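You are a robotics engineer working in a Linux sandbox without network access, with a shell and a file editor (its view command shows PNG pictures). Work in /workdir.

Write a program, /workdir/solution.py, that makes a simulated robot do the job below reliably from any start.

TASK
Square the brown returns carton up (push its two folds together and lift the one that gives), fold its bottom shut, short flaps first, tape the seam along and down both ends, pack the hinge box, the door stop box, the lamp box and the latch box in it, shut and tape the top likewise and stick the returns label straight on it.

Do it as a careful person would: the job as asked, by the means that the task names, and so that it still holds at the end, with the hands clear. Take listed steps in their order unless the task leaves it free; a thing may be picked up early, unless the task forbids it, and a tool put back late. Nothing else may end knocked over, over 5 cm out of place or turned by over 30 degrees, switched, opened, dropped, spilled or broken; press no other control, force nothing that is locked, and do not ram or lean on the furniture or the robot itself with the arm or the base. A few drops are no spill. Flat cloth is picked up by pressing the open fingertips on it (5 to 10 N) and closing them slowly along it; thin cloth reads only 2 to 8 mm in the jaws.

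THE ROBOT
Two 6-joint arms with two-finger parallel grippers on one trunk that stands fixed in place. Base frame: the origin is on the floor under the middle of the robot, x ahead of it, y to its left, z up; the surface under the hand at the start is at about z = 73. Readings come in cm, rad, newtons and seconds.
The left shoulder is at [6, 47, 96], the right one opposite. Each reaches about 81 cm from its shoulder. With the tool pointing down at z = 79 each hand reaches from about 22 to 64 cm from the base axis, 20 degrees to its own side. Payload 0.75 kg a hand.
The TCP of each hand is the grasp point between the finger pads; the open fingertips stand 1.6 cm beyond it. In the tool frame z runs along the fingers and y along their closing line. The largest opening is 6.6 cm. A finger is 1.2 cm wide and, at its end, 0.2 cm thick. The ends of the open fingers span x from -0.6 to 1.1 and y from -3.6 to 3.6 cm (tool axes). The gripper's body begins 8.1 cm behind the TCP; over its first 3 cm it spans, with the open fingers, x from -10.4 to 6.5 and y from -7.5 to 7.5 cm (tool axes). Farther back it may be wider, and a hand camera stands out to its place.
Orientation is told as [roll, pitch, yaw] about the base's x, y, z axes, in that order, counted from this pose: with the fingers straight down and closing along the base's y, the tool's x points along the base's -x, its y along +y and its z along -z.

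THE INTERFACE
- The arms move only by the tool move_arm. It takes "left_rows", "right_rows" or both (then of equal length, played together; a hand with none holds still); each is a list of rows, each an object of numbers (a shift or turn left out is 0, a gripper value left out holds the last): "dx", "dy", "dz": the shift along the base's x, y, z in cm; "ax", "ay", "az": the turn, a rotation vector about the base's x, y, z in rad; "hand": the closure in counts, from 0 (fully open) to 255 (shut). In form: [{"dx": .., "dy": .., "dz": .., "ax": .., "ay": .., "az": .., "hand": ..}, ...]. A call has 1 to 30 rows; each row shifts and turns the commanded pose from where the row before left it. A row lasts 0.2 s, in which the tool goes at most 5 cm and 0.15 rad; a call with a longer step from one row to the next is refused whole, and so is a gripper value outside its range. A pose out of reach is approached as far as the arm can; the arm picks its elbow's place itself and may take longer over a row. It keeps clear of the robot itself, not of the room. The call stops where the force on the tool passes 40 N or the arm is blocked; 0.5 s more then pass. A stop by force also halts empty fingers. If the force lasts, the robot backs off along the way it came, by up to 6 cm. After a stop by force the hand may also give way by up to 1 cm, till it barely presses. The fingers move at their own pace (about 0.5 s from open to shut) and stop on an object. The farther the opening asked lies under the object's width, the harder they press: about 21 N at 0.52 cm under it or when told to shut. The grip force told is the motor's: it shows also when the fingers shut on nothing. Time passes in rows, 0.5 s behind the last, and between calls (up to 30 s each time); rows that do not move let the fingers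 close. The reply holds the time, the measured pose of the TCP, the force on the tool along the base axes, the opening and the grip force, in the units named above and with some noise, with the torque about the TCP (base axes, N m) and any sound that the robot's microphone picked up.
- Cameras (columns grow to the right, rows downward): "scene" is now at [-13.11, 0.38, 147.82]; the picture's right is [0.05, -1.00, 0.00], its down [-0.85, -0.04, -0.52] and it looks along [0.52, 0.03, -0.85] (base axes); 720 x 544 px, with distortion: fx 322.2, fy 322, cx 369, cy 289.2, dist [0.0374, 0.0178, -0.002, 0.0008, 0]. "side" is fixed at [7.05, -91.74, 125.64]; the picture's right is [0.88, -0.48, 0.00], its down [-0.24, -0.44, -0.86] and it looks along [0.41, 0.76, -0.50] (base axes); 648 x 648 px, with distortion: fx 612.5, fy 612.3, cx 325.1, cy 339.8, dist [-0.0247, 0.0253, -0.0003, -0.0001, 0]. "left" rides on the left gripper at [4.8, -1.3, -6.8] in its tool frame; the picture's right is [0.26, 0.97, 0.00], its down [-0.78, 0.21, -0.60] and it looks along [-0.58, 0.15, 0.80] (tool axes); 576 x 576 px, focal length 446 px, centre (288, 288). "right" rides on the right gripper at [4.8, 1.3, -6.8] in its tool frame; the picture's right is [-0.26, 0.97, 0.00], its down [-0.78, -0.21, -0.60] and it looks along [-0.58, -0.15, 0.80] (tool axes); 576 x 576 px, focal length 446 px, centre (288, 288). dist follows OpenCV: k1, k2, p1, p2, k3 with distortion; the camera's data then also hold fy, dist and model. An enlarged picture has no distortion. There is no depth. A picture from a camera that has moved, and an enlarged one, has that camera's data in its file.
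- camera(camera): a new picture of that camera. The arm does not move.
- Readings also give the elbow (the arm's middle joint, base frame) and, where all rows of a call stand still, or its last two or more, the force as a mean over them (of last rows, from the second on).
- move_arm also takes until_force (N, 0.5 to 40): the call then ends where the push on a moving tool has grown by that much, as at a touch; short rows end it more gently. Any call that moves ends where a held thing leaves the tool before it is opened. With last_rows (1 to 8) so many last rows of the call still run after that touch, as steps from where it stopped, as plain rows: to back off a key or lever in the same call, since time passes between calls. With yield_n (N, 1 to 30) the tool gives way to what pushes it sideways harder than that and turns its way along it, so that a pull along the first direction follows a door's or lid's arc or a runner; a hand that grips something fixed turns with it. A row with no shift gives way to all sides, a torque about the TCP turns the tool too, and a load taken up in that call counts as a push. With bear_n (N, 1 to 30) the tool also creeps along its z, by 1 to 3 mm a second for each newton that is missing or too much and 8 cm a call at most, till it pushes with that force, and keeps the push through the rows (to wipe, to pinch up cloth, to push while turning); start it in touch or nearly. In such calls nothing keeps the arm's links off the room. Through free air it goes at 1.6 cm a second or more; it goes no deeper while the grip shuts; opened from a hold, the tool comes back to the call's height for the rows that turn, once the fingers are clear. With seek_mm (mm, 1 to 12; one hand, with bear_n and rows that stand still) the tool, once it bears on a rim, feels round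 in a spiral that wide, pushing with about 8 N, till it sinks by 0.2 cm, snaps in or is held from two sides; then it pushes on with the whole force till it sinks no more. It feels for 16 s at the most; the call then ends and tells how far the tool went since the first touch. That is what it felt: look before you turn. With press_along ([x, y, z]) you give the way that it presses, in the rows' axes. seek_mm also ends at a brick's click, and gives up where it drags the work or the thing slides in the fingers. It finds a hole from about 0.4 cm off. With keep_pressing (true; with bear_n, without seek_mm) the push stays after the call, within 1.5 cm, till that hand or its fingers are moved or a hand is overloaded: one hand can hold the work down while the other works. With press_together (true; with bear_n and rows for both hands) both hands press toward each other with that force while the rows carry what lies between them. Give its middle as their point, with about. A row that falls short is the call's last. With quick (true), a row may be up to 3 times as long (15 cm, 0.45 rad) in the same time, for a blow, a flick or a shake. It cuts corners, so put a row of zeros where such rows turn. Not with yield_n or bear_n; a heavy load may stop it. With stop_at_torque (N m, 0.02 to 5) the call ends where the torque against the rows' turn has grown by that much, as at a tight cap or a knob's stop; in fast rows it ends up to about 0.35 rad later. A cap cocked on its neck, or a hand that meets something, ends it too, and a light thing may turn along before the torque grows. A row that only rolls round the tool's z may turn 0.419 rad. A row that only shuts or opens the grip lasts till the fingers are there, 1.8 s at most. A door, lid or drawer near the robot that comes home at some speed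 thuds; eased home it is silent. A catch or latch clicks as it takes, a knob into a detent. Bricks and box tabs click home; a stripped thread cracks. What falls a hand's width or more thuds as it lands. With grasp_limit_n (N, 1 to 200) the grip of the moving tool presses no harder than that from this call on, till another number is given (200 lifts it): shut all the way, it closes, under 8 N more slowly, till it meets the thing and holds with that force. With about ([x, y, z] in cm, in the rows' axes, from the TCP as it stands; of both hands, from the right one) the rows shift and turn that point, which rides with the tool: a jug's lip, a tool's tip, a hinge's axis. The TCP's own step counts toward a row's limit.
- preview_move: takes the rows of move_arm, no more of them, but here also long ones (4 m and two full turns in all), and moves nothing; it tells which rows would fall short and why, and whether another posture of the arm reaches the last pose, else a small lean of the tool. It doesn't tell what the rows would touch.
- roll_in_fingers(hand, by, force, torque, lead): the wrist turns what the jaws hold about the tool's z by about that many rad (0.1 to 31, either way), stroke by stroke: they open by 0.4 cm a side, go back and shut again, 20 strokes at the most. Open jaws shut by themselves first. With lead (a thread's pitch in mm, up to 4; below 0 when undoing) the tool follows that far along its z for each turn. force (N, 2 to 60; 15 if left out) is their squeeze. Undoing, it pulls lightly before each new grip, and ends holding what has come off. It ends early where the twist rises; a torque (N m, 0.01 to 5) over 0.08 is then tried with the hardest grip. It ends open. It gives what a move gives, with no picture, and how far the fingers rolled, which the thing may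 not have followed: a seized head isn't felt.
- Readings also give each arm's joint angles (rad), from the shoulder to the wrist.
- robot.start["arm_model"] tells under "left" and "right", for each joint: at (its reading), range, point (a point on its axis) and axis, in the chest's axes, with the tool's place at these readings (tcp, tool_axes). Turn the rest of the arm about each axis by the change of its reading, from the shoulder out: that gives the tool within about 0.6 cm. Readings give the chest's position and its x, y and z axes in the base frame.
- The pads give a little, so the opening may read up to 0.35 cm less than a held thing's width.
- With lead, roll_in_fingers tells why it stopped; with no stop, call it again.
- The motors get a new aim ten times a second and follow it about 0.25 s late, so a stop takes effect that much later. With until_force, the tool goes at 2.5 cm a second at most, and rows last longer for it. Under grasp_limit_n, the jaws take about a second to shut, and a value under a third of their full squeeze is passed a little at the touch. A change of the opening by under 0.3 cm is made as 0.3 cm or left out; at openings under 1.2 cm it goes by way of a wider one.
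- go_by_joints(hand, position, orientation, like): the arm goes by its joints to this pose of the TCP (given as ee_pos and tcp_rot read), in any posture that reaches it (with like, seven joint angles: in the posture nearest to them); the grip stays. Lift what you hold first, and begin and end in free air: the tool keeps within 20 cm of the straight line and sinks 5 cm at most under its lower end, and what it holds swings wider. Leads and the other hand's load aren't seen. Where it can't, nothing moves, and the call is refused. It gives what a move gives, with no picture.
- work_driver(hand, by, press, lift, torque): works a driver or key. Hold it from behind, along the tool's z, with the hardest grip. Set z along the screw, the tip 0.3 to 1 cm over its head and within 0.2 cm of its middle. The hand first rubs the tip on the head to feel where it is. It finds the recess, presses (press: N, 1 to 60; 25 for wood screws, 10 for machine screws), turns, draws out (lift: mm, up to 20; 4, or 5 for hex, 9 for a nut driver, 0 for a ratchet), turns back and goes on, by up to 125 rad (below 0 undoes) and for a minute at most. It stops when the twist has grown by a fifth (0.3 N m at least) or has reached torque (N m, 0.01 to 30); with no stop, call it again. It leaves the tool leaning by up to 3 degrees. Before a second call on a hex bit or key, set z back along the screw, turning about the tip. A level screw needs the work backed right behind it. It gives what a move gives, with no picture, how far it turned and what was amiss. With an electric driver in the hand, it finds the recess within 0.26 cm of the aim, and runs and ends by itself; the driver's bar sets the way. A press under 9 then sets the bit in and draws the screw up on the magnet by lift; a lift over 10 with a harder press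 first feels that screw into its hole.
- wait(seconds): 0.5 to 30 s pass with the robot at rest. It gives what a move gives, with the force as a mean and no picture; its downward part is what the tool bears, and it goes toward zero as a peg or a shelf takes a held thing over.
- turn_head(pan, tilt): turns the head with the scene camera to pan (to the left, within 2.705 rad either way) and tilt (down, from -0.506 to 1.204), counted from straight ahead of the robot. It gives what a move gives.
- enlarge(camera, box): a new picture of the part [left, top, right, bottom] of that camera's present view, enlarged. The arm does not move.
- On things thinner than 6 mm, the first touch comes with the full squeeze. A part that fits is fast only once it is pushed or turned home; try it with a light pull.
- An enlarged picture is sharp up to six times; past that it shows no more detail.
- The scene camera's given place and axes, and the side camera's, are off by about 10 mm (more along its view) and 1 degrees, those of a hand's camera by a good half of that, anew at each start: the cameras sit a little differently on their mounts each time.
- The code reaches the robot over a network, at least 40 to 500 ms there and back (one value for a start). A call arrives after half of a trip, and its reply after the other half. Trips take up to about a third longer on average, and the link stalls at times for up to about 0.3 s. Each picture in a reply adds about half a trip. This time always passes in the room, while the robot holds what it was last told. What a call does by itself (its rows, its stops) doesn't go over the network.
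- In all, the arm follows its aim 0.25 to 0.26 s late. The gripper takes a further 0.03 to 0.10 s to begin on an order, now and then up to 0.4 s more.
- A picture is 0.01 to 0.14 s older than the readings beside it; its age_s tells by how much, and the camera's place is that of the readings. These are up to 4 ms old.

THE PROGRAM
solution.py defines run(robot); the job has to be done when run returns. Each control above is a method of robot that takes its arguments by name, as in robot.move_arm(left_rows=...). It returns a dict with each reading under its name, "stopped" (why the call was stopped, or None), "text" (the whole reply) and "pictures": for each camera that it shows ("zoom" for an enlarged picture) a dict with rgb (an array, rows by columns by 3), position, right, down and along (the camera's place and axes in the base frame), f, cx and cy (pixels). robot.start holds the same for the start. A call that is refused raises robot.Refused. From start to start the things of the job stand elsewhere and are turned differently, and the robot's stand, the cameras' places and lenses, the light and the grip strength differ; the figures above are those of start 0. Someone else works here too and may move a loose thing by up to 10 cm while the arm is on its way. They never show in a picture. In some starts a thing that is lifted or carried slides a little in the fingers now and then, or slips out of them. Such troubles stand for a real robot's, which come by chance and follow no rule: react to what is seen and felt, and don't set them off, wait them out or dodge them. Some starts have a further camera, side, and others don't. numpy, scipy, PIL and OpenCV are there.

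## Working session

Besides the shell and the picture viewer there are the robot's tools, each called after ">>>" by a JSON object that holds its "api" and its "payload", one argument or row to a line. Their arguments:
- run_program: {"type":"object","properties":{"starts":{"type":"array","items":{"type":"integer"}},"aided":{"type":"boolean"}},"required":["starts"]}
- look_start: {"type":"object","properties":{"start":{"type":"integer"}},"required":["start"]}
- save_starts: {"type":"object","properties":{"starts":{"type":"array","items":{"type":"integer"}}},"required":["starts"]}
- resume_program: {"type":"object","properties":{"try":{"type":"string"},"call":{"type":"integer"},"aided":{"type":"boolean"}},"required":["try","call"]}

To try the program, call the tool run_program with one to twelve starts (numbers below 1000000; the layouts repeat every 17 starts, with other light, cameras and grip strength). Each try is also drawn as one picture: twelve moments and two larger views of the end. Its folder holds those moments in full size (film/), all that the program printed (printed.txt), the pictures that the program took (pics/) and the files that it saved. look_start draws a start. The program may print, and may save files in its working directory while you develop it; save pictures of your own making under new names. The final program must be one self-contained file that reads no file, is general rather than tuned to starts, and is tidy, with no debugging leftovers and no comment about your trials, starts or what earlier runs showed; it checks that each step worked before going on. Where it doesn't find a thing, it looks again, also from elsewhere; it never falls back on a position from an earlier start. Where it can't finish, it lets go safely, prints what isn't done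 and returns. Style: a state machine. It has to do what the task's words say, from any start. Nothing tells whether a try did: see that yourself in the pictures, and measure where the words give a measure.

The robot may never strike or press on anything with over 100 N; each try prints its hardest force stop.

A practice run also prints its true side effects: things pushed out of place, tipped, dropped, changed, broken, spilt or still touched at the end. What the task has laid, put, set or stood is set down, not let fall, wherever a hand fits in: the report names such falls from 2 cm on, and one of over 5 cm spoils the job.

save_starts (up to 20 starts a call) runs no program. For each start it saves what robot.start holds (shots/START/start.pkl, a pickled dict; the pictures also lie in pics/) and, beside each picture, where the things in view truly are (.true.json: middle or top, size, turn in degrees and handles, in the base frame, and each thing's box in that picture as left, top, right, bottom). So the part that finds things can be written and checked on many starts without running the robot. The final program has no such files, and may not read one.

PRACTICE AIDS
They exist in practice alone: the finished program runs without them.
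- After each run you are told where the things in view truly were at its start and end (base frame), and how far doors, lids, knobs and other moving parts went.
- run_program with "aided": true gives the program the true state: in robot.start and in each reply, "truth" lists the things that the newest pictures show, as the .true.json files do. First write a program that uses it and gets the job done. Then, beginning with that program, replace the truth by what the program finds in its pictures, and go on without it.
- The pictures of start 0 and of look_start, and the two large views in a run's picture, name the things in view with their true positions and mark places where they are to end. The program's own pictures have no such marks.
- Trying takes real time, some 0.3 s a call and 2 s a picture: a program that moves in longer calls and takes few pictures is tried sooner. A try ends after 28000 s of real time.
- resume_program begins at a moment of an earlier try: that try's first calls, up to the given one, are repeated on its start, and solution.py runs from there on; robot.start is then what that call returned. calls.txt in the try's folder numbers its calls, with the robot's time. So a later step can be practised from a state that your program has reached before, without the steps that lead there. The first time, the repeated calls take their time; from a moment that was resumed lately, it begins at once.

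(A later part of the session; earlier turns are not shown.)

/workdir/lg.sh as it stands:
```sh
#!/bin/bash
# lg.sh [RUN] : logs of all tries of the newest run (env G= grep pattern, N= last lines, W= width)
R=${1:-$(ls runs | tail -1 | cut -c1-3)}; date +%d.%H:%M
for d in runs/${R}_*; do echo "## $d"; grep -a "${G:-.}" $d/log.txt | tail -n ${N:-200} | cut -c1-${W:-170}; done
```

```bash
cd /workdir; N=60 W=150 ./lg.sh 098 | awk '!/^   !/' | cut -c1-150 | head -70
```

```text
30.14:10
## runs/098_start11
== survey n=0 t=0.0
    calibrated [-0.1  0.4 -0.2  0.9  3.6 -1.8] [-0.4  0.   0.2  1.  -3.1 -0.5] ['(0.11 0.23 4.82)', '(0.13 0.23 4.86)', '(0.17 0.29 4.63)']
== take_in n=60 t=65.6
    see n=64  brown (45.0 -33.8 73.0) -65 moved 0.0 q0.71 a845 
    carton n=66 (44.6,-33.7) yaw -65 roll 90 th 2.0 N0 F0 L0 R0  q0.85 
    see n=67  blue tape gun (32.5 -68.5 75.9) 11 moved 0.0 q0.63 a152 err roller (-0.2 -0.2 -0.0)(0.0 0.0 0.1)
    see n=68  hinge box (36.4 5.3 73.4) 85 moved 0.0 q0.68 a28 err (-0.1 0.0 -0.0)
    see n=69  door stop box (37.3 15.5 73.4) 85 moved 0.1 q0.82 a35 err (-0.1 0.0 -0.2)
    see n=70  lamp box (28.7 6.1 73.4) 85 moved 0.0 q0.80 a35 err (-0.0 0.1 -0.0)
    see n=71  latch box (29.4 16.2 73.4) 85 moved 0.1 q0.79 a32 err (-0.0 0.0 -0.2)
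take_in: the tray is nowhere to be seen
== recover n=86 t=87.6
== take_in n=86 t=87.6
    see n=90  brown (45.0 -33.7 73.0) -66 moved 0.0 q0.72 a843 
    carton n=92 (44.6,-33.7) yaw -65 roll 90 th 2.1 N0 F0 L0 R0  q0.85 
    see n=93  blue tape gun (32.5 -68.5 75.9) 11 moved 0.0 q0.62 a153 err roller (-0.2 -0.2 0.0)(-0.0 -0.0 0.0)
    see n=94  hinge box (36.4 5.3 73.4) 85 moved 0.0 q0.68 a28 err (-0.1 0.0 -0.0)
    see n=95  door stop box (37.3 15.5 73.4) 85 moved 0.0 q0.83 a35 err (-0.1 -0.0 0.1)
    see n=96  lamp box (28.6 6.1 73.4) 85 moved 0.0 q0.80 a35 err (-0.1 0.1 -0.4)
    see n=97  latch box (29.4 16.2 73.4) 85 moved 0.0 q0.78 a32 err (-0.0 0.0 -0.2)
take_in: the tray is nowhere to be seen
== recover n=112 t=102.9
== take_in n=112 t=102.9
    see n=116  brown (45.0 -33.8 73.0) -65 moved 0.0 q0.71 a843 
    carton n=118 (44.6,-33.7) yaw -65 roll 90 th 2.0 N0 F0 L0 R0  q0.85 
    see n=119  blue tape gun (32.5 -68.5 75.9) 11 moved 0.0 q0.64 a152 err roller (-0.2 -0.2 -0.0)(0.0 0.0 0.1)
    see n=120  hinge box (36.4 5.3 73.4) 85 moved 0.0 q0.65 a29 err (-0.1 0.0 -0.0)
    see n=121  door stop box (37.3 15.5 73.4) 85 moved 0.0 q0.82 a35 err (-0.1 0.0 0.0)
    see n=122  lamp box (28.7 6.1 73.4) 85 moved 0.0 q0.80 a35 err (-0.0 0.1 -0.2)
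    see n=123  latch box (29.4 16.2 73.4) 85 moved 0.0 q0.79 a32 err (-0.0 0.0 -0.2)
take_in: the tray is nowhere to be seen
== recover n=138 t=118.2
== take_in n=138 t=118.2
    see n=142  brown (45.0 -33.8 73.0) -65 moved 0.0 q0.71 a845 
    carton n=144 (44.6,-33.7) yaw -65 roll 90 th 2.0 N0 F0 L0 R0  q0.85 
    see n=145  blue tape gun (32.5 -68.5 75.9) 11 moved 0.0 q0.63 a152 err roller (-0.2 -0.2 0.0)(-0.0 -0.0 0.1)
    see n=146  hinge box (36.4 5.3 73.4) 85 moved 0.0 q0.63 a28 err (-0.1 0.0 -0.0)
    see n=147  door stop box (37.3 15.5 73.4) 85 moved 0.0 q0.83 a35 err (-0.1 -0.0 0.0)
    see n=148  lamp box (28.6 6.1 73.4) 85 moved 0.0 q0.80 a35 err (-0.1 0.1 -0.4)
    see n=149  latch box (29.4 16.2 73.4) 85 moved 0.0 q0.78 a32 err (-0.0 0.0 -0.3)
take_in: the tray is nowhere to be seen
== recover n=164 t=134.0
## runs/098_start7
== survey n=0 t=0.0
    calibrated [-0.6 -0.2 -0.2  2.6  0.4 -2.4] [-0.  -0.1  0.1 -0.4 -2.4  0.2] ['(0.12 0.24 5.07)', '(0.11 0.25 5.04)', '(0.14 0.26 4.87)']
== take_in n=59 t=87.5
    see n=63  brown (47.3 -33.3 73.0) -78 moved 0.0 q0.68 a815 
    carton n=65 (46.7,-33.2) yaw -78 roll 90 th 2.0 N0 F0 L0 R0  q0.90 
    see n=66  blue tape gun (37.9 -60.7 75.9) -3 moved 0.0 q0.22 a137 err roller (-0.2 0.1 0.0)(-0.0 -0.0 -0.0)
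    see n=72  blue tape gun (42.4 10.7 75.9) 76 moved 0.1 q-0.71 a147 err roller (-15.0 97.3 -0.0)(-0.0 0.0 78.5)
    see n=80  blue tape gun (37.6 -60.7 75.9) -4 moved 0.4 q0.08 a40 err roller (-0.5 -0.2 -0.0)(0.0 0.0 -0.7)
take_in: the tape gun is nowhere to be seen
== recover n=83 t=116.4
== take_in n=83 t=116.4
    see n=87  brown (47.3 -33.4 73.0) -78 moved 0.4 q0.68 a815 
    carton n=89 (46.7,-33.2) yaw -78 roll 90 th 2.0 N0 F0 L0 R0  q0.90 
    see n=90  blue tape gun (37.9 -60.7 75.9) -3 moved 0.0 q0.23 a137 err roller (-0.2 0.1 -0.0)(0.0 0.0 -0.1)
    see n=96  blue tape gun (42.2 9.0 75.9) 62 moved 0.9 q-0.72 a144 err roller (-10.0 93.1 0.0)(0.0 -0.0 64.8)
    see n=104  blue tape gun (37.6 -60.6 75.9) -4 moved 0.4 q0.11 a40 err roller (-0.6 -0.3 -0.0)(0.0 0.0 -1.0)
take_in: the tape gun is nowhere to be seen
== recover n=107 t=145.3
== take_in n=107 t=145.3
    see n=111  brown (46.9 -33.3 73.0) -77 moved 0.1 q0.66 a816 
    carton n=113 (46.7,-33.2) yaw -78 roll 90 th 2.0 N0 F0 L0 R0  q0.90 
    see n=114  blue tape gun (37.9 -60.7 75.9) -3 moved 0.0 q0.22 a137 err roller (-0.2 0.1 -0.0)(-0.0 0.0 -0.1)
    see n=120  blue tape gun (42.2 8.9 75.9) 62 moved 0.3 q-0.71 a144 err roller (-10.0 92.9 -0.0)(-0.0 0.0 64.6)
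    see n=128  blue tape gun (37.6 -60.8 75.9) -3 moved 0.4 q0.09 a41 err roller (-0.5 -0.0 -0.0)(0.0 0.0 -0.0)
take_in: the tape gun is nowhere to be seen
```

```bash
cd /workdir && wc -l src/*.py && cat dev/cfg.py && ls runs | tail -5
```

```text
   336 src/a_base.py
   308 src/b_arms.py
   150 src/c_things.py
   191 src/c_views.py
   167 src/d_fit.py
   140 src/d_gsolid.py
   171 src/d_look.py
   677 src/e_job.py
   349 src/f_job.py
   130 src/g_main.py
   143 src/z_dev.py
  2762 total
STOP=lambda n,j:n=='fold_short_flaps'; LOOPS=6; RECOVER=True; TROUBLES=3
096_start7
096_start9
097_start11
098_start11
098_start7
```

```bash
cd /workdir && cat src/d_look.py
```

```text
# ---------------------------------------------------------------- the eyes

GLANCES = (HEAD, (-0.65, 0.95), (0.35, 0.95))
ON_BENCH, PLAIN = (1, 1, 0, 0, 0, 6), 0.33
HALF_TURN, FULL_TURN = range(-180, 0, 15), range(-180, 180, 15)


class Eyes(Cameras):
    """Finds the things of the job in the pictures."""

    def __init__(self, arms):
        super().__init__(arms)
        self.card, self.overviews = 0.11, {}

    def sight(self, camera, middle=None, radius=None, loads=True):
        view = self.picture(camera) if camera in HANDS else self.close_up(middle, radius)
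        balls = [arm_balls(hand, self.arms.posture(hand), self.arms.carried(hand) if loads else
                           hand_balls(hand, self.arms.opening(hand))) for hand in HANDS]
        return Sight(view, self.tints[camera], self.card, [np.concatenate(part) for part in zip(*balls)])

    def overview(self, glance):
        """Pictures of the whole bench, or of one end of it, which serve till something has moved."""
        self.turn_head(*glance)
        now = self.arms.reply["t"]
        if now not in self.overviews:
            ys = (-52, -15, 22) if glance == HEAD else (-65, -30) if glance[0] < 0 else (15, 50)
            self.overviews = {now: [self.sight("scene", (45, y, BENCH), 29) for y in ys]}
        return self.overviews[now]

    def examine(self, solid, guess, doubts=ON_BENCH, camera="scene", pivot=None):
        """A close look at a thing where it is thought to be: its pose and its tally."""
        low, high = solid.corners.min(0), solid.corners.max(0)
        sight = self.sight(camera, guess.at((low + high) / 2), norm(high - low) / 2 + 3, loads=False)
        fit = SolidFit(sight, solid, self.rng)
        guesses = [guess, guess.turned(Z, 180, guess.p) if solid.parts[0].colour in BOX_COLOURS.values() else guess]
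        return max((fit.refine(g, doubts, (low + high) / 2 if pivot is None else pivot) for g in guesses),
                   key=lambda found: found[1].worth[0])

    def candidates(self, solids, height, yaws):
        """Where a thing may be, the likelier places first: from the head, turned three ways, and from the hands."""
        for glance in (*GLANCES, None):
            sights = self.overview(glance) if glance else [self.sight(hand) for hand in HANDS]
            found = []
            for solid, sight in itertools.product(solids, sights):
                fit = SolidFit(sight, solid, self.rng)
                found += [(*fit.refine(pose, ON_BENCH, solid.corners.mean(0)), solid) for pose in fit.search(height, yaws)]
            found.sort(key=lambda f: -f[1].worth[0])
            yield from [(pose, solid) for pose, tally, solid in found if tally.quality > 0.15][:4]

    def find(self, name, solids, height, yaws, near=None, plausible=lambda pose: True):
        """Looks for a thing where it was, and then everywhere; gives its pose and the shape that it has."""
        try:
            for guess, solid in itertools.chain([(near, solids[0])] * (near is not None), self.candidates(solids, height, yaws)):
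                if plausible(guess):
                    pose, tally = self.examine(solid, guess)
                    if tally.quality > (PLAIN if guess is not near or norm(pose.p - near.p) < 0.5 else 0.6):
                        return pose, solid
        finally:
            self.turn_head(*HEAD)
        raise Trouble(f"the {name} is nowhere to be seen")

    def gun(self, near=None):
        return self.find("tape gun", [GUN_SOLID], BENCH + GUN_HEIGHT, FULL_TURN, near)[0]

    def held_gun(self, guess, droop):
        """The gun in the fingers, between whose pads it may have slid and turned."""
        pose, tally = self.examine(GUN_SOLID, guess, (0.12 * droop, 0.25, 0.12 * droop, 1.5, droop, 2.5), pivot=GUN_HELD.p)
        if tally.quality < 0.2 and tally.area[0] > 60:
            raise Trouble("the tape gun does not sit in the fingers as it should")
        return pose if tally.quality > PLAIN and tally.area[0] > 45 else guess

    def label(self, near=None):
        pose = self.find("label", [FEEDER_SOLID], BENCH + FEEDER[2], FULL_TURN, near)[0]
        return self.loose_label(pose, (0.5, 0.5, 0, 0, 0, 2)) or pose

    def loose_label(self, guess, doubts=(1.5, 1.5, 0, 0, 0, 6)):
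        """The label where it lies or is held, or None if it is not about there."""
        pose, tally = self.examine(LABEL_SOLID, guess, doubts)
        return pose if tally.quality > 0.25 and tally.votes[0] > 12 else None

    def tray(self, near, boxes):
        """The tray; when it is first looked for, the boxes stand in it."""
        def plausible(pose):
            return near is not None or all(gap_between(box.pose.p, [standing(pose, TRAY)]) < 3 for box in boxes)

        return self.find("tray", [TRAY_SOLID], BENCH, HALF_TURN, near, plausible)[0]

    def box(self, name, near, tray, elsewhere):
        """A box on the bench or in the tray, but not in the blocks of other things; it may have tipped over."""
        a, b, c = size = BOXES[name] if near is None else tuple(2 * near.half)
        sizes = [size] + ([] if near is None else [(max(a, c), min(a, c), b), (max(b, c), min(b, c), a)])
        foot = None if near is None else near.pose.shifted(-near.half[2] * Z)
        solids = [box_solid(name, size) for size in sizes]
        foot, solid = self.find(name, solids, BENCH + TRAY_FLOOR, FULL_TURN, foot,
                                lambda pose: gap_between(pose.p + 2 * Z, elsewhere) > 1)
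        in_tray = tray is None or gap_between(foot.p + 0.5 * Z, [standing(tray, TRAY)]) < 0
        ray = foot.p - self.lens.pose.p
        foot = foot.shifted(ray / ray[2] * (BENCH + TRAY_FLOOR * in_tray - foot.p[2]))
        return standing(foot, sizes[[s is solid for s in solids].index(True)])

    def box_below(self, hand, name, box):
        """The box as a hand's camera sees it from close above, or None if it is not about there."""
        size = tuple(2 * box.half)
        foot, tally = self.examine(box_solid(name, size), box.pose.shifted(-box.half[2] * Z), camera=hand)
        return standing(foot, size) if tally.quality > 0.25 else None

    def contents(self, carton):
        """The boxes that the right hand's camera sees in the open carton."""
        sight = self.sight(RIGHT)
        grid = np.moveaxis(np.mgrid[-11.5:12:0.5, -8:8.5:0.5, -2:-1][..., 0], 0, -1)
        pixels = sight.view.pixels(carton.pose.at(grid))
        return [name for name, colour in BOX_COLOURS.items() if sample(sight.shades[colour], pixels).sum() / 4 > 3]

    def fit_carton(self, sight, guess, place=2.0, yaw=5.0, corner=2.0, roll=0.0, flaps=8.0):
        flaps *= guess.corner > 18 or abs(guess.roll) < 45
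        short = flaps * (min(guess.near, guess.far) < 35)
        doubts = np.array([place, place, yaw, roll, corner, flaps, flaps, short, short, 0, 0, 0, 0])
        return CartonFit(sight, self.rng).refine(guess, doubts)

    def carton(self, guess, **doubts):
        sight = self.sight("scene", guess.pose.p, 24)
        fits = [self.fit_carton(sight, guess, **doubts) for _ in range(2)]
        carton, tally = max(fits, key=lambda fit: fit[1].worth[0])
        if tally.quality < PLAIN:
            raise Trouble("the carton does not stand as it should")
        return carton

    def find_flat_carton(self):
        """Finds the flat carton, and notes the hue of its card."""
        pose = self.find("carton", [FLAT_SOLID], BENCH, HALF_TURN)[0]
        sight = self.sight("scene", pose.p, 27)
        grid = np.moveaxis(np.mgrid[-16:17, -10:11, 0:1][..., 0], 0, -1)
        self.card = float(np.median(sample(sight.hues[..., 0], sight.view.pixels(pose.at(grid)))))
        return self.carton(Carton(*pose.p[:2], wrap(azimuth(pose.R[:, 0]) + 90, 180) - 90, **FLAT))

    def carton_anyhow(self, guess):
        """The carton wherever it has got to, also if it has fallen over or sprung open."""
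        def best(sight, guesses):
            fits = [self.fit_carton(sight, c, 4, 15, 10, 0, 25) for c in guesses]
            return max(fits, key=lambda fit: fit[1].worth[0])

        rolled = [guess.but(roll=roll) for roll in (0, 90, -90, 180)]
        sprung = [guess.but(near=a, far=b, left=c, right=c) for a, b, c in ((0, 0, 0), (0, 0, 50), (0, 55, 90), (55, 55, 90))]
        shapes = rolled + [c.but(roll=0) for c in sprung] + [sprung[0].but(roll=90, corner=a) for a in (2, 15)]
        carton, tally = best(self.sight("scene", guess.pose.p, 27), shapes)
        for pose, _ in self.candidates([HEAP_SOLID], BENCH, HALF_TURN) if tally.quality < 0.5 else ():
            place = Carton(*pose.p[:2], wrap(azimuth(pose.R[:, 0]) + 60, 180) - 60)
            turned = place.but(yaw=wrap(place.yaw + 150, 180) - 60)
            carton, tally = best(self.sight("scene", pose.p + 7 * Z, 27), [c.at_place_of(p) for c in shapes for p in (place, turned)])
            if tally.quality > 0.45:
                break
        self.turn_head(*HEAD)
        if tally.quality < 0.45:
            raise Trouble("the carton is nowhere to be seen")
        return carton

    def tape_shows(self, sight, carton, stations):
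        """How far the colour at each station (s, z) of the seam differs from that of the card on both sides of it."""
        across = np.array([-1.5, -0.8, 0.8, 1.5, -6, -5, -4, 4, 5, 6])
        points = carton.lid.at([[(s, t, z) for t in across] for s, z in stations])
        seen = sample(blur(sight.hues, 1), sight.view.pixels(points))
        return norm((np.median(seen[:, :4], 1) - np.median(seen[:, 4:], 1)) * (1, 0.4, 0.1))

    def taped_end(self, carton):
        return self.tape_shows(self.sight(RIGHT), carton, [(LONG / 2 + CARD, z) for z in (-1, -3, -5)]).min() > 0.045

    def taped_seam(self, carton):
        stations = [(-LONG / 2 - CARD, z) for z in (-1, -3, -5)] + [(s, CARD) for s in range(-11, 12, 2)]
        return self.tape_shows(self.sight("scene", carton.pose.p, 20), carton, stations).min() > 0.045
```

```bash
cd /workdir && cat src/d_fit.py src/d_gsolid.py
```

```text
# ---------------------------------------------------------------- fitting shapes to pictures

SIGMAS = COARSE, MEDIUM, FINE = 3, 1.3, 0.3
LEDGE = np.c_[(12, 0) + CORNERS * (6, 62), [83.3] * 4]


def widen(mask, by):
    return cv2.dilate(np.uint8(mask), np.ones((2 * by + 1,) * 2, np.uint8)) > 0


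def ramp(value, low, high):
    return np.clip((value - low) / (high - low), 0, 1)


class Sight:
    """A picture's colours, counted from those of the bench, and where the robot is in the way."""

    def __init__(self, view, tint, card, balls):
        small = cv2.resize(view.rgb, None, fx=0.5, fy=0.5, interpolation=cv2.INTER_AREA)
        self.view = view = View(small, view.pose, view.f / 2, (view.centre - 0.5) / 2)
        red, warm, light = cv2.split(hues(blur(small, 0.8)) - tint)
        blue, lime = ramp(-warm, 0.33, 0.43), ramp(warm - 2 * red, 0.35, 0.6)
        grey = np.maximum(ramp(-warm, 0.1, 0.18) * ramp(-red, -0.1, 0) * (1 - blue), ramp(-light, 1.5, 1.8))
        self.shades = {
            "blue": blue, "green": lime * (red < -0.12), "yellow": lime * (red > -0.12), "grey": grey,
            "red": ramp(red - warm, 0.3, 0.55), "shadow": ramp(-light, 0.7, 1),
            "white": grey * ramp(light, -0.15, 0.15), "dark": grey * ramp(-light, 0, 0.2),
            "orange": ramp(red + 0.11 * np.minimum(light, -0.3), card + 0.02, card + 0.07) * (light > -1.4) * (warm > 0),
            "brown": ramp(red, card - 0.06, card - 0.02)}
        self.vivid = sum(self.shades[colour] for colour in BOX_COLOURS.values()) > 0.5
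        self.hues, self.dim = np.dstack([red, warm, light]), light < -2.2
        screen = np.zeros(small.shape[:2], np.uint8)
        for centre, radius in zip(*balls):
            depth = view.pose.local(centre)[2]
            if depth > 5:
                cv2.circle(screen, view.pixels(centre).astype(int), int(view.f * (1.2 * radius + 1) / depth), 1, -1)
        if view.pose.local(LEDGE)[:, 2].min() > 5:
            cv2.fillConvexPoly(screen, view.pixels(LEDGE).astype(np.int32), 1)
        metal = (red < -0.065) | (warm < -0.1) | (red < 0.04) & (light < -0.9)
        self.hidden = widen((screen > 0) & metal & ~self.vivid, 2)

    def edges(self, where):
        """How clear an edge each pixel lies on, as a vector at twice the angle of its normal."""
        logs = np.log(blur(self.view.rgb, 0.6) + 12)
        channels = np.stack([logs.mean(-1), 2.5 * blur(logs[..., 0] - logs[..., 1], 0.7)], -1)
        dy, dx = np.gradient(channels, axis=(0, 1))
        a, b, energy = (blur(v.sum(-1), 0.6) for v in (dx * dx - dy * dy, 2 * dx * dy, dx * dx + dy * dy))
        return np.stack([a, b], -1) * (blur(widen(where, 3), 1) / (2.5 * blur(energy, 2.5) + 0.03 ** 2))[..., None]


class Tally(NamedTuple):
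    """For each shape: its colours' votes and its area in view, in square cm, and its cm of edge found and in view."""
    votes: np.ndarray
    area: np.ndarray
    found: np.ndarray
    length: np.ndarray

    @property
    def worth(self):
        return 0.4 * self.votes + self.found - 0.2 * self.length

    @property
    def quality(self):
        """From about 0 for a shape that is not there to 1 for one whose colours and edges all show."""
        return float(min(self.votes[0] / (self.area[0] + 3), 1.3 * self.found[0] / (self.length[0] + 3)))


class Fit:
    """Scores shapes by the edges found along their lines, and by the votes of the pixels that their faces cover."""

    def __init__(self, sight, where, unseen, rng):
        self.view, self.rng = sight.view, rng
        maps = np.dstack([sight.edges(where), ~unseen])
        self.maps = {sigma: blur(maps, sigma) * np.float32([*[np.hypot(1, sigma / 1.2) ** 0.7] * 2, 1]) for sigma in SIGMAS}

    def scale(self, points):
        return self.view.f / self.view.pose.local(points)[..., 2].mean()

    def support(self, points, steps, weights, sigma):
        """The cm of edge found, and the cm in view, along short steps at the points of each shape."""
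        pixels = self.view.pixels(points)
        dx, dy = np.moveaxis(self.view.pixels(points + steps) - pixels, -1, 0)
        a, b, seen = cv2.split(sample(self.maps[sigma], pixels))
        length = np.hypot(dx, dy) + 1e-6
        weights = weights * seen * length / self.scale(points)
        return (weights * (a * (dy * dy - dx * dx) - 2 * b * dx * dy) / length ** 2).sum(-1), weights.sum(-1)

    def climb(self, score, start, spread, sigmas, count):
        """Draws trials round a guess and closes in on the best ones."""
        free = np.flatnonzero(spread)
        best, mean, shape = start, start, np.diag(np.asarray(spread, float)[free] ** 2)
        for sigma in sigmas:
            trials = np.tile(mean, (count, 1))
            trials[2:, free] += self.rng.normal(size=(count - 2, len(free))) @ np.linalg.cholesky(shape).T
            trials[1] = best
            elite = trials[np.argsort(-score(trials, sigma))[:count // 7]]
            steps = (elite - mean)[:, free]
            best, mean = elite[0], elite.mean(0)
            shape = 0.25 * shape + 0.75 * (0.5 * steps.T @ steps / len(steps) + 0.5 * np.cov(steps.T))
        return best


def unlikeliness(off, doubts):
    return np.log1p((off / (np.asarray(doubts) + 1e-6)) ** 2 / 2).sum(-1)


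class CartonFit(Fit):
    def __init__(self, sight, rng):
        brown, covered = sight.shades["brown"], sight.shades["orange"] > 0.5
        super().__init__(sight, blur(brown, 1.5) > 0.6, sight.hidden | widen(covered | sight.vivid, 3), rng)
        sure = ~(sight.hidden | covered | sight.vivid | sight.dim | (sight.shades["white"] > 0.5))
        self.votes = cv2.resize(np.float32(np.dstack([(2 * brown - 1) * sure, sure])), None, fx=0.5, fy=0.5,
                                interpolation=cv2.INTER_AREA)

    def cover(self, faces):
        """The votes and the area, in square cm, under each carton's faces."""
        sums = []
        for polygons in np.round((self.view.pixels(faces) / 2 - 0.25) * 16).astype(np.int32):
            mask = np.zeros(self.votes.shape[:2], np.uint8)
            for polygon in polygons:
                cv2.fillConvexPoly(mask, polygon, 1, cv2.LINE_8, 4)
            sums.append(np.array(cv2.mean(self.votes, mask)[:2]) * cv2.countNonZero(mask))
        return np.transpose(sums) * (2 / self.scale(faces)) ** 2

    def tally(self, cartons, sigma, count=6):
        """The panels may hide one another's edges, and a fold shows as an edge only as far as it is bent."""
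        middles, frames = carton_panels(cartons)
        weights = np.ones((len(cartons), 12, 4))
        weights[:, :4, 1::2], weights[:, 4:, 0] = 0.5, 0
        weights[:, :4, 2], weights[:, :4, 0] = ramp(abs(cartons[:, 5:9]), 0, 40), ramp(abs(cartons[:, 9:]), 0, 40)
        facing = (frames[..., 2] * unit(self.view.pose.p - middles)).sum(-1)
        middles = middles + frames[..., 2] * (CARD / 4 * np.clip(4 * facing, -1, 1))[..., None]
        weights[..., 1:] *= ramp(abs(facing), 0.02, 0.16)[..., None]
        corners = middles[..., None, :] + (CORNERS * PANEL_HALVES[:, None, :2]) @ np.swapaxes(frames[..., :2], -1, -2)
        steps = np.repeat((np.roll(corners, -1, -2) - corners)[..., None, :] / count, count, -2)
        points = (corners[..., None, :] + (np.arange(count)[:, None] + 0.5) * steps).reshape(len(cartons), -1, 3)
        weights = np.repeat(weights.reshape(len(cartons), -1), count, -1)
        used = weights.any(0)
        points, steps, weights = points[:, used], steps.reshape(points.shape)[:, used], weights[:, used]
        into = np.float32(np.swapaxes(frames, -1, -2))
        eye = into @ np.float32(self.view.pose.p - middles)[..., None]
        rays = into @ np.swapaxes(np.float32(points - self.view.pose.p), -1, -2)[:, None]
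        behind = (eye[..., 2, :] + rays[..., 2, :]) * np.sign(eye[..., 2, :]) < -0.28
        share = -eye[..., 2, :] / np.where(behind, rays[..., 2, :], 1)
        for axis in (0, 1):
            behind &= abs(eye[..., axis, :] + share * rays[..., axis, :]) < np.float32(PANEL_HALVES[:, axis, None])
        return Tally(*self.cover(corners), *self.support(points, steps, weights * ~behind.any(1), sigma))

    def refine(self, guess, doubts):
        """The carton that fits best, where each of its numbers may be off by about its doubt, and its tally."""
        guess = np.array(guess)

        def score(cartons, sigma):
            crossed = np.minimum(cartons[:, 5:7].max(1) - 20, 82 - cartons[:, 7:9].min(1))
            impossible = np.maximum([crossed, cartons[:, 5:7].max(1) - 91, 2 * (2 - cartons[:, 4])], 0).sum(0)
            return self.tally(cartons, sigma).worth - 2 * impossible - 8 * unlikeliness(cartons - guess, doubts)

        best = self.climb(score, guess, doubts * (np.arange(13) < 5), [COARSE] * 6, 120)
        for sigma, spread in ((MEDIUM, [0.6, 0.6, 2, 2, 2] + [4] * 8), (FINE, [0.15, 0.15, 0.5, 0.7, 0.7] + [1.5] * 8)):
            for flap in 5 + np.flatnonzero(doubts[5:]):
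                trials = np.tile(best, (70, 1))
                trials[1:, flap] = np.linspace(-30, 140, 69)
                best = trials[np.argmax(score(trials, MEDIUM))]
            best = self.climb(score, best, np.minimum(doubts, spread), [sigma] * 6, 120)
        return Carton(*best), self.tally(best[None], FINE)


class Prism(NamedTuple):
    """A convex part of a thing: its colour, its outline from above (anticlockwise), and its lower and upper end."""
    colour: str
    rim: np.ndarray
    low: float
    high: float

    def planes(self):
        sides = np.roll(self.rim, -1, 0) - self.rim
        normals = np.vstack([unit(np.c_[sides[:, 1], -sides[:, 0], 0 * sides[:, 0]]), Z, -Z])
        return normals, np.r_[(normals[:-2, :2] * self.rim).sum(1), self.high, -self.low]

    def distances(self, eye, rays):
        """How far each ray goes till it meets the part."""
        normals, offsets = self.planes()
        slope = rays @ normals.T + 1e-9
        reach = (offsets - normals @ eye) / slope
        enter, leave = np.where(slope < 0, reach, -np.inf).max(-1), np.where(slope > 0, reach, np.inf).min(-1)
        return np.where(enter < leave, enter, np.inf)

    def lines(self, eye):
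        """The starts and ends of both rims' pieces, and of the upright edges of its outline as the eye sees it."""
        normals, offsets = self.planes()
        facing = (normals @ eye > offsets)[:-2]
        low, high = (np.c_[self.rim, np.full(len(self.rim), z)] for z in (self.low, self.high))
        upright = facing != np.roll(facing, 1)
        lower = facing & (self.high - self.low > 0.5)
        return (np.vstack([high, low[lower], low[upright]]),
                np.vstack([np.roll(high, -1, 0), np.roll(low, -1, 0)[lower], high[upright]]))


def slab(colour, xs, ys, zs):
    return Prism(colour, np.mean([xs, ys], 1) + CORNERS * np.ptp([xs, ys], axis=1) / 2, *zs)


def cuboid(colour, size, ahead=0.0, foot=0.0):
    return slab(colour, (ahead - size[0] / 2, ahead + size[0] / 2), (-size[1] / 2, size[1] / 2), (foot, foot + size[2]))


def drum(colour, middle, radius, zs):
    return Prism(colour, middle[:2] + radius * heading(np.arange(0, 360, 15 if radius > 2 else 30))[:, :2], *zs)


def appearance(parts, eye, spacing):
    """What an eye sees of a thing, in the thing's frame: dashes along its edges, and evenly spread spots by colour."""
    starts, ends = (np.vstack(points) for points in zip(*(part.lines(eye) for part in parts)))
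    counts = np.ceil(norm(ends - starts) / spacing).astype(int)
    steps = np.repeat((ends - starts) / counts[:, None], counts, 0)
    points = np.repeat(starts, counts, 0) + np.concatenate([np.arange(n) + 0.5 for n in counts])[:, None] * steps
    seen = np.min([part.distances(eye, unit(points - eye)) for part in parts], 0) > norm(points - eye) - 0.3
    screen = Pose(eye, axes(points.mean(0) - eye, Y))
    local, depth = screen.local(points), norm(points.mean(0) - eye)
    flat = local[:, :2] * depth / local[:, 2:]
    grid = np.meshgrid(*(np.arange(low + spacing / 2, high, spacing) for low, high in zip(flat.min(0), flat.max(0))), depth)
    rays = unit(np.stack(grid, -1).reshape(-1, 3) @ screen.R.T)
    distances = np.array([part.distances(eye, rays) for part in parts])
    met = np.isfinite(distances.min(0))
    colours = np.array([part.colour for part in parts])[distances.argmin(0)[met]]
    spots = eye + rays[met] * distances.min(0)[met, None]
    return points[seen], steps[seen], {colour: spots[colours == colour] for colour in sorted(set(colours))}


class Solid(NamedTuple):
    """A rigid thing's parts, the colours that may lie on it or before it, and how finely it is sampled."""
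    parts: list
    tolerated: tuple
    spacing: float

    @property
    def corners(self):
        return np.array([(*point, z) for part in self.parts for point in part.rim for z in (part.low, part.high)])


def box_solid(name, size):
    """A box; one that is not tipped over has a white band along one side of its top."""
    band = slab("white", (-size[0] / 2, size[0] / 2), (-size[1] / 2, -0.22 * size[1]), (size[2], size[2] + 0.02))
    return Solid([cuboid(BOX_COLOURS[name], size)] + [band] * (size == BOXES[name]), ("grey", "shadow", *BOX_COLOURS.values()), 0.5)


GUN_SOLID = Solid([drum("orange", ROLL, ROLL_RADIUS, (-2.4, 2.4)), drum("blue", ROLL, 3.65, (2.4, 2.45)),
                   drum("grey", ROLLER, ROLLER_RADIUS, (2.4, 2.6)), drum("orange", ROLLER, ROLLER_RADIUS, (-2.4, 2.4)),
                   slab("blue", (-5.7, 7.1), (-0.8, 0.8), (-1.7, 1.55))], ("white",), 0.7)
LABEL_SOLID = Solid([cuboid("white", (*LABEL, 0.05), 0, -0.05)], ("grey",), 0.6)
FEEDER_SOLID = Solid(LABEL_SOLID.parts + [cuboid("dark", FEEDER, LABEL_AHEAD, -0.05 - FEEDER[2])], ("grey", "blue"), 0.7)
TRAY_SOLID = Solid([cuboid("grey", TRAY)], tuple(BOX_COLOURS.values()), 1.0)
FLAT_SOLID = Solid([cuboid("brown", (LONG + WIDE, WALL[0] + 2 * FLAP, 2 * CARD))], (), 1.3)
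HEAP_SOLID = Solid([cuboid("brown", (LONG, WIDE, 14))], ("orange", "white"), 1.5)


class SolidFit(Fit):
    def __init__(self, sight, solid, rng):
        (self.parts, tolerated, self.spacing), self.votes = solid, {}
        shades = {part.colour: sight.shades[part.colour] for part in self.parts}
        super().__init__(sight, sum(shades.values()) > 0.5, sight.hidden, rng)
        for colour, shade in shades.items():
            sure = ~sight.hidden * np.clip(1 - sum(sight.shades[c] for c in tolerated if c not in shades), shade, 1)
            self.votes[colour] = {sigma: blur(np.dstack([(2 * shade - 1) * sure, sure]), sigma) for sigma in SIGMAS}

    def looks(self, pose, spacing):
        return appearance(self.parts, pose.local(self.view.pose.p), spacing)

    def cover(self, spots, places, turns, spacing, sigma):
        return sum(sample(self.votes[colour][sigma], self.view.pixels(places[:, None] + points @ np.swapaxes(turns, -1, -2))).sum(1)
                   for colour, points in spots.items()).T * spacing ** 2

    def tally(self, looks, places, turns, sigma):
        (points, steps, spots), into = looks, np.swapaxes(turns, -1, -2)
        return Tally(*self.cover(spots, places, turns, self.spacing, sigma),
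                     *self.support(places[:, None] + points @ into, steps @ into, 1, sigma))

    def search(self, height, yaws, count=3):
        """The best few poses, well apart, of the thing anywhere on the bench in the picture."""
        spacing, rated = 2 * self.spacing, []
        places = np.moveaxis(np.mgrid[20:75:spacing, -85:75:spacing, height:height + 1], 0, -1).reshape(-1, 3)
        places = places[self.view.shows(self.view.pixels(places))]
        for yaw in yaws if len(places) else ():
            spots = self.looks(Pose(places.mean(0), turn(Z, yaw)), spacing)[2]
            votes = self.cover(spots, places, turn(Z, yaw), spacing, COARSE)[0]
            rated += [(votes[i], places[i], yaw) for i in np.argsort(-votes)[:8]]
        poses = []
        for _, place, yaw in sorted(rated, key=lambda r: -r[0]):
            if all(norm(place - p) > 3 or abs(wrap(yaw - a)) > 35 for p, a in poses):
                poses.append((place, yaw))
        return [Pose(place, turn(Z, yaw)) for place, yaw in poses[:count]]

    def refine(self, guess, doubts, pivot=np.zeros(3)):
        """The pose that fits best, shifted along and turned about the guess's axes, and its tally."""
        def poses(x):
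            turns = guess.R @ exp(np.radians(x[:, 3:]))
            return guess.at(pivot + x[:, :3]) - turns @ pivot, turns

        best, doubts = np.zeros(6), np.array(doubts, float)
        for sigma, spread in zip(SIGMAS, (doubts, [0.4] * 3 + [2] * 3, [0.12] * 3 + [0.6] * 3)):
            pose = Pose(*(a[0] for a in poses(best[None])))
            looks = self.looks(pose, self.spacing)
            best = self.climb(lambda x, sigma: self.tally(looks, *poses(x), sigma).worth - 2 * unlikeliness(x, doubts),
                              best, np.minimum(doubts, spread), [sigma] * 7, 100)
        return Pose(*(a[0] for a in poses(best[None]))), self.tally(looks, *poses(best[None]), FINE)
```

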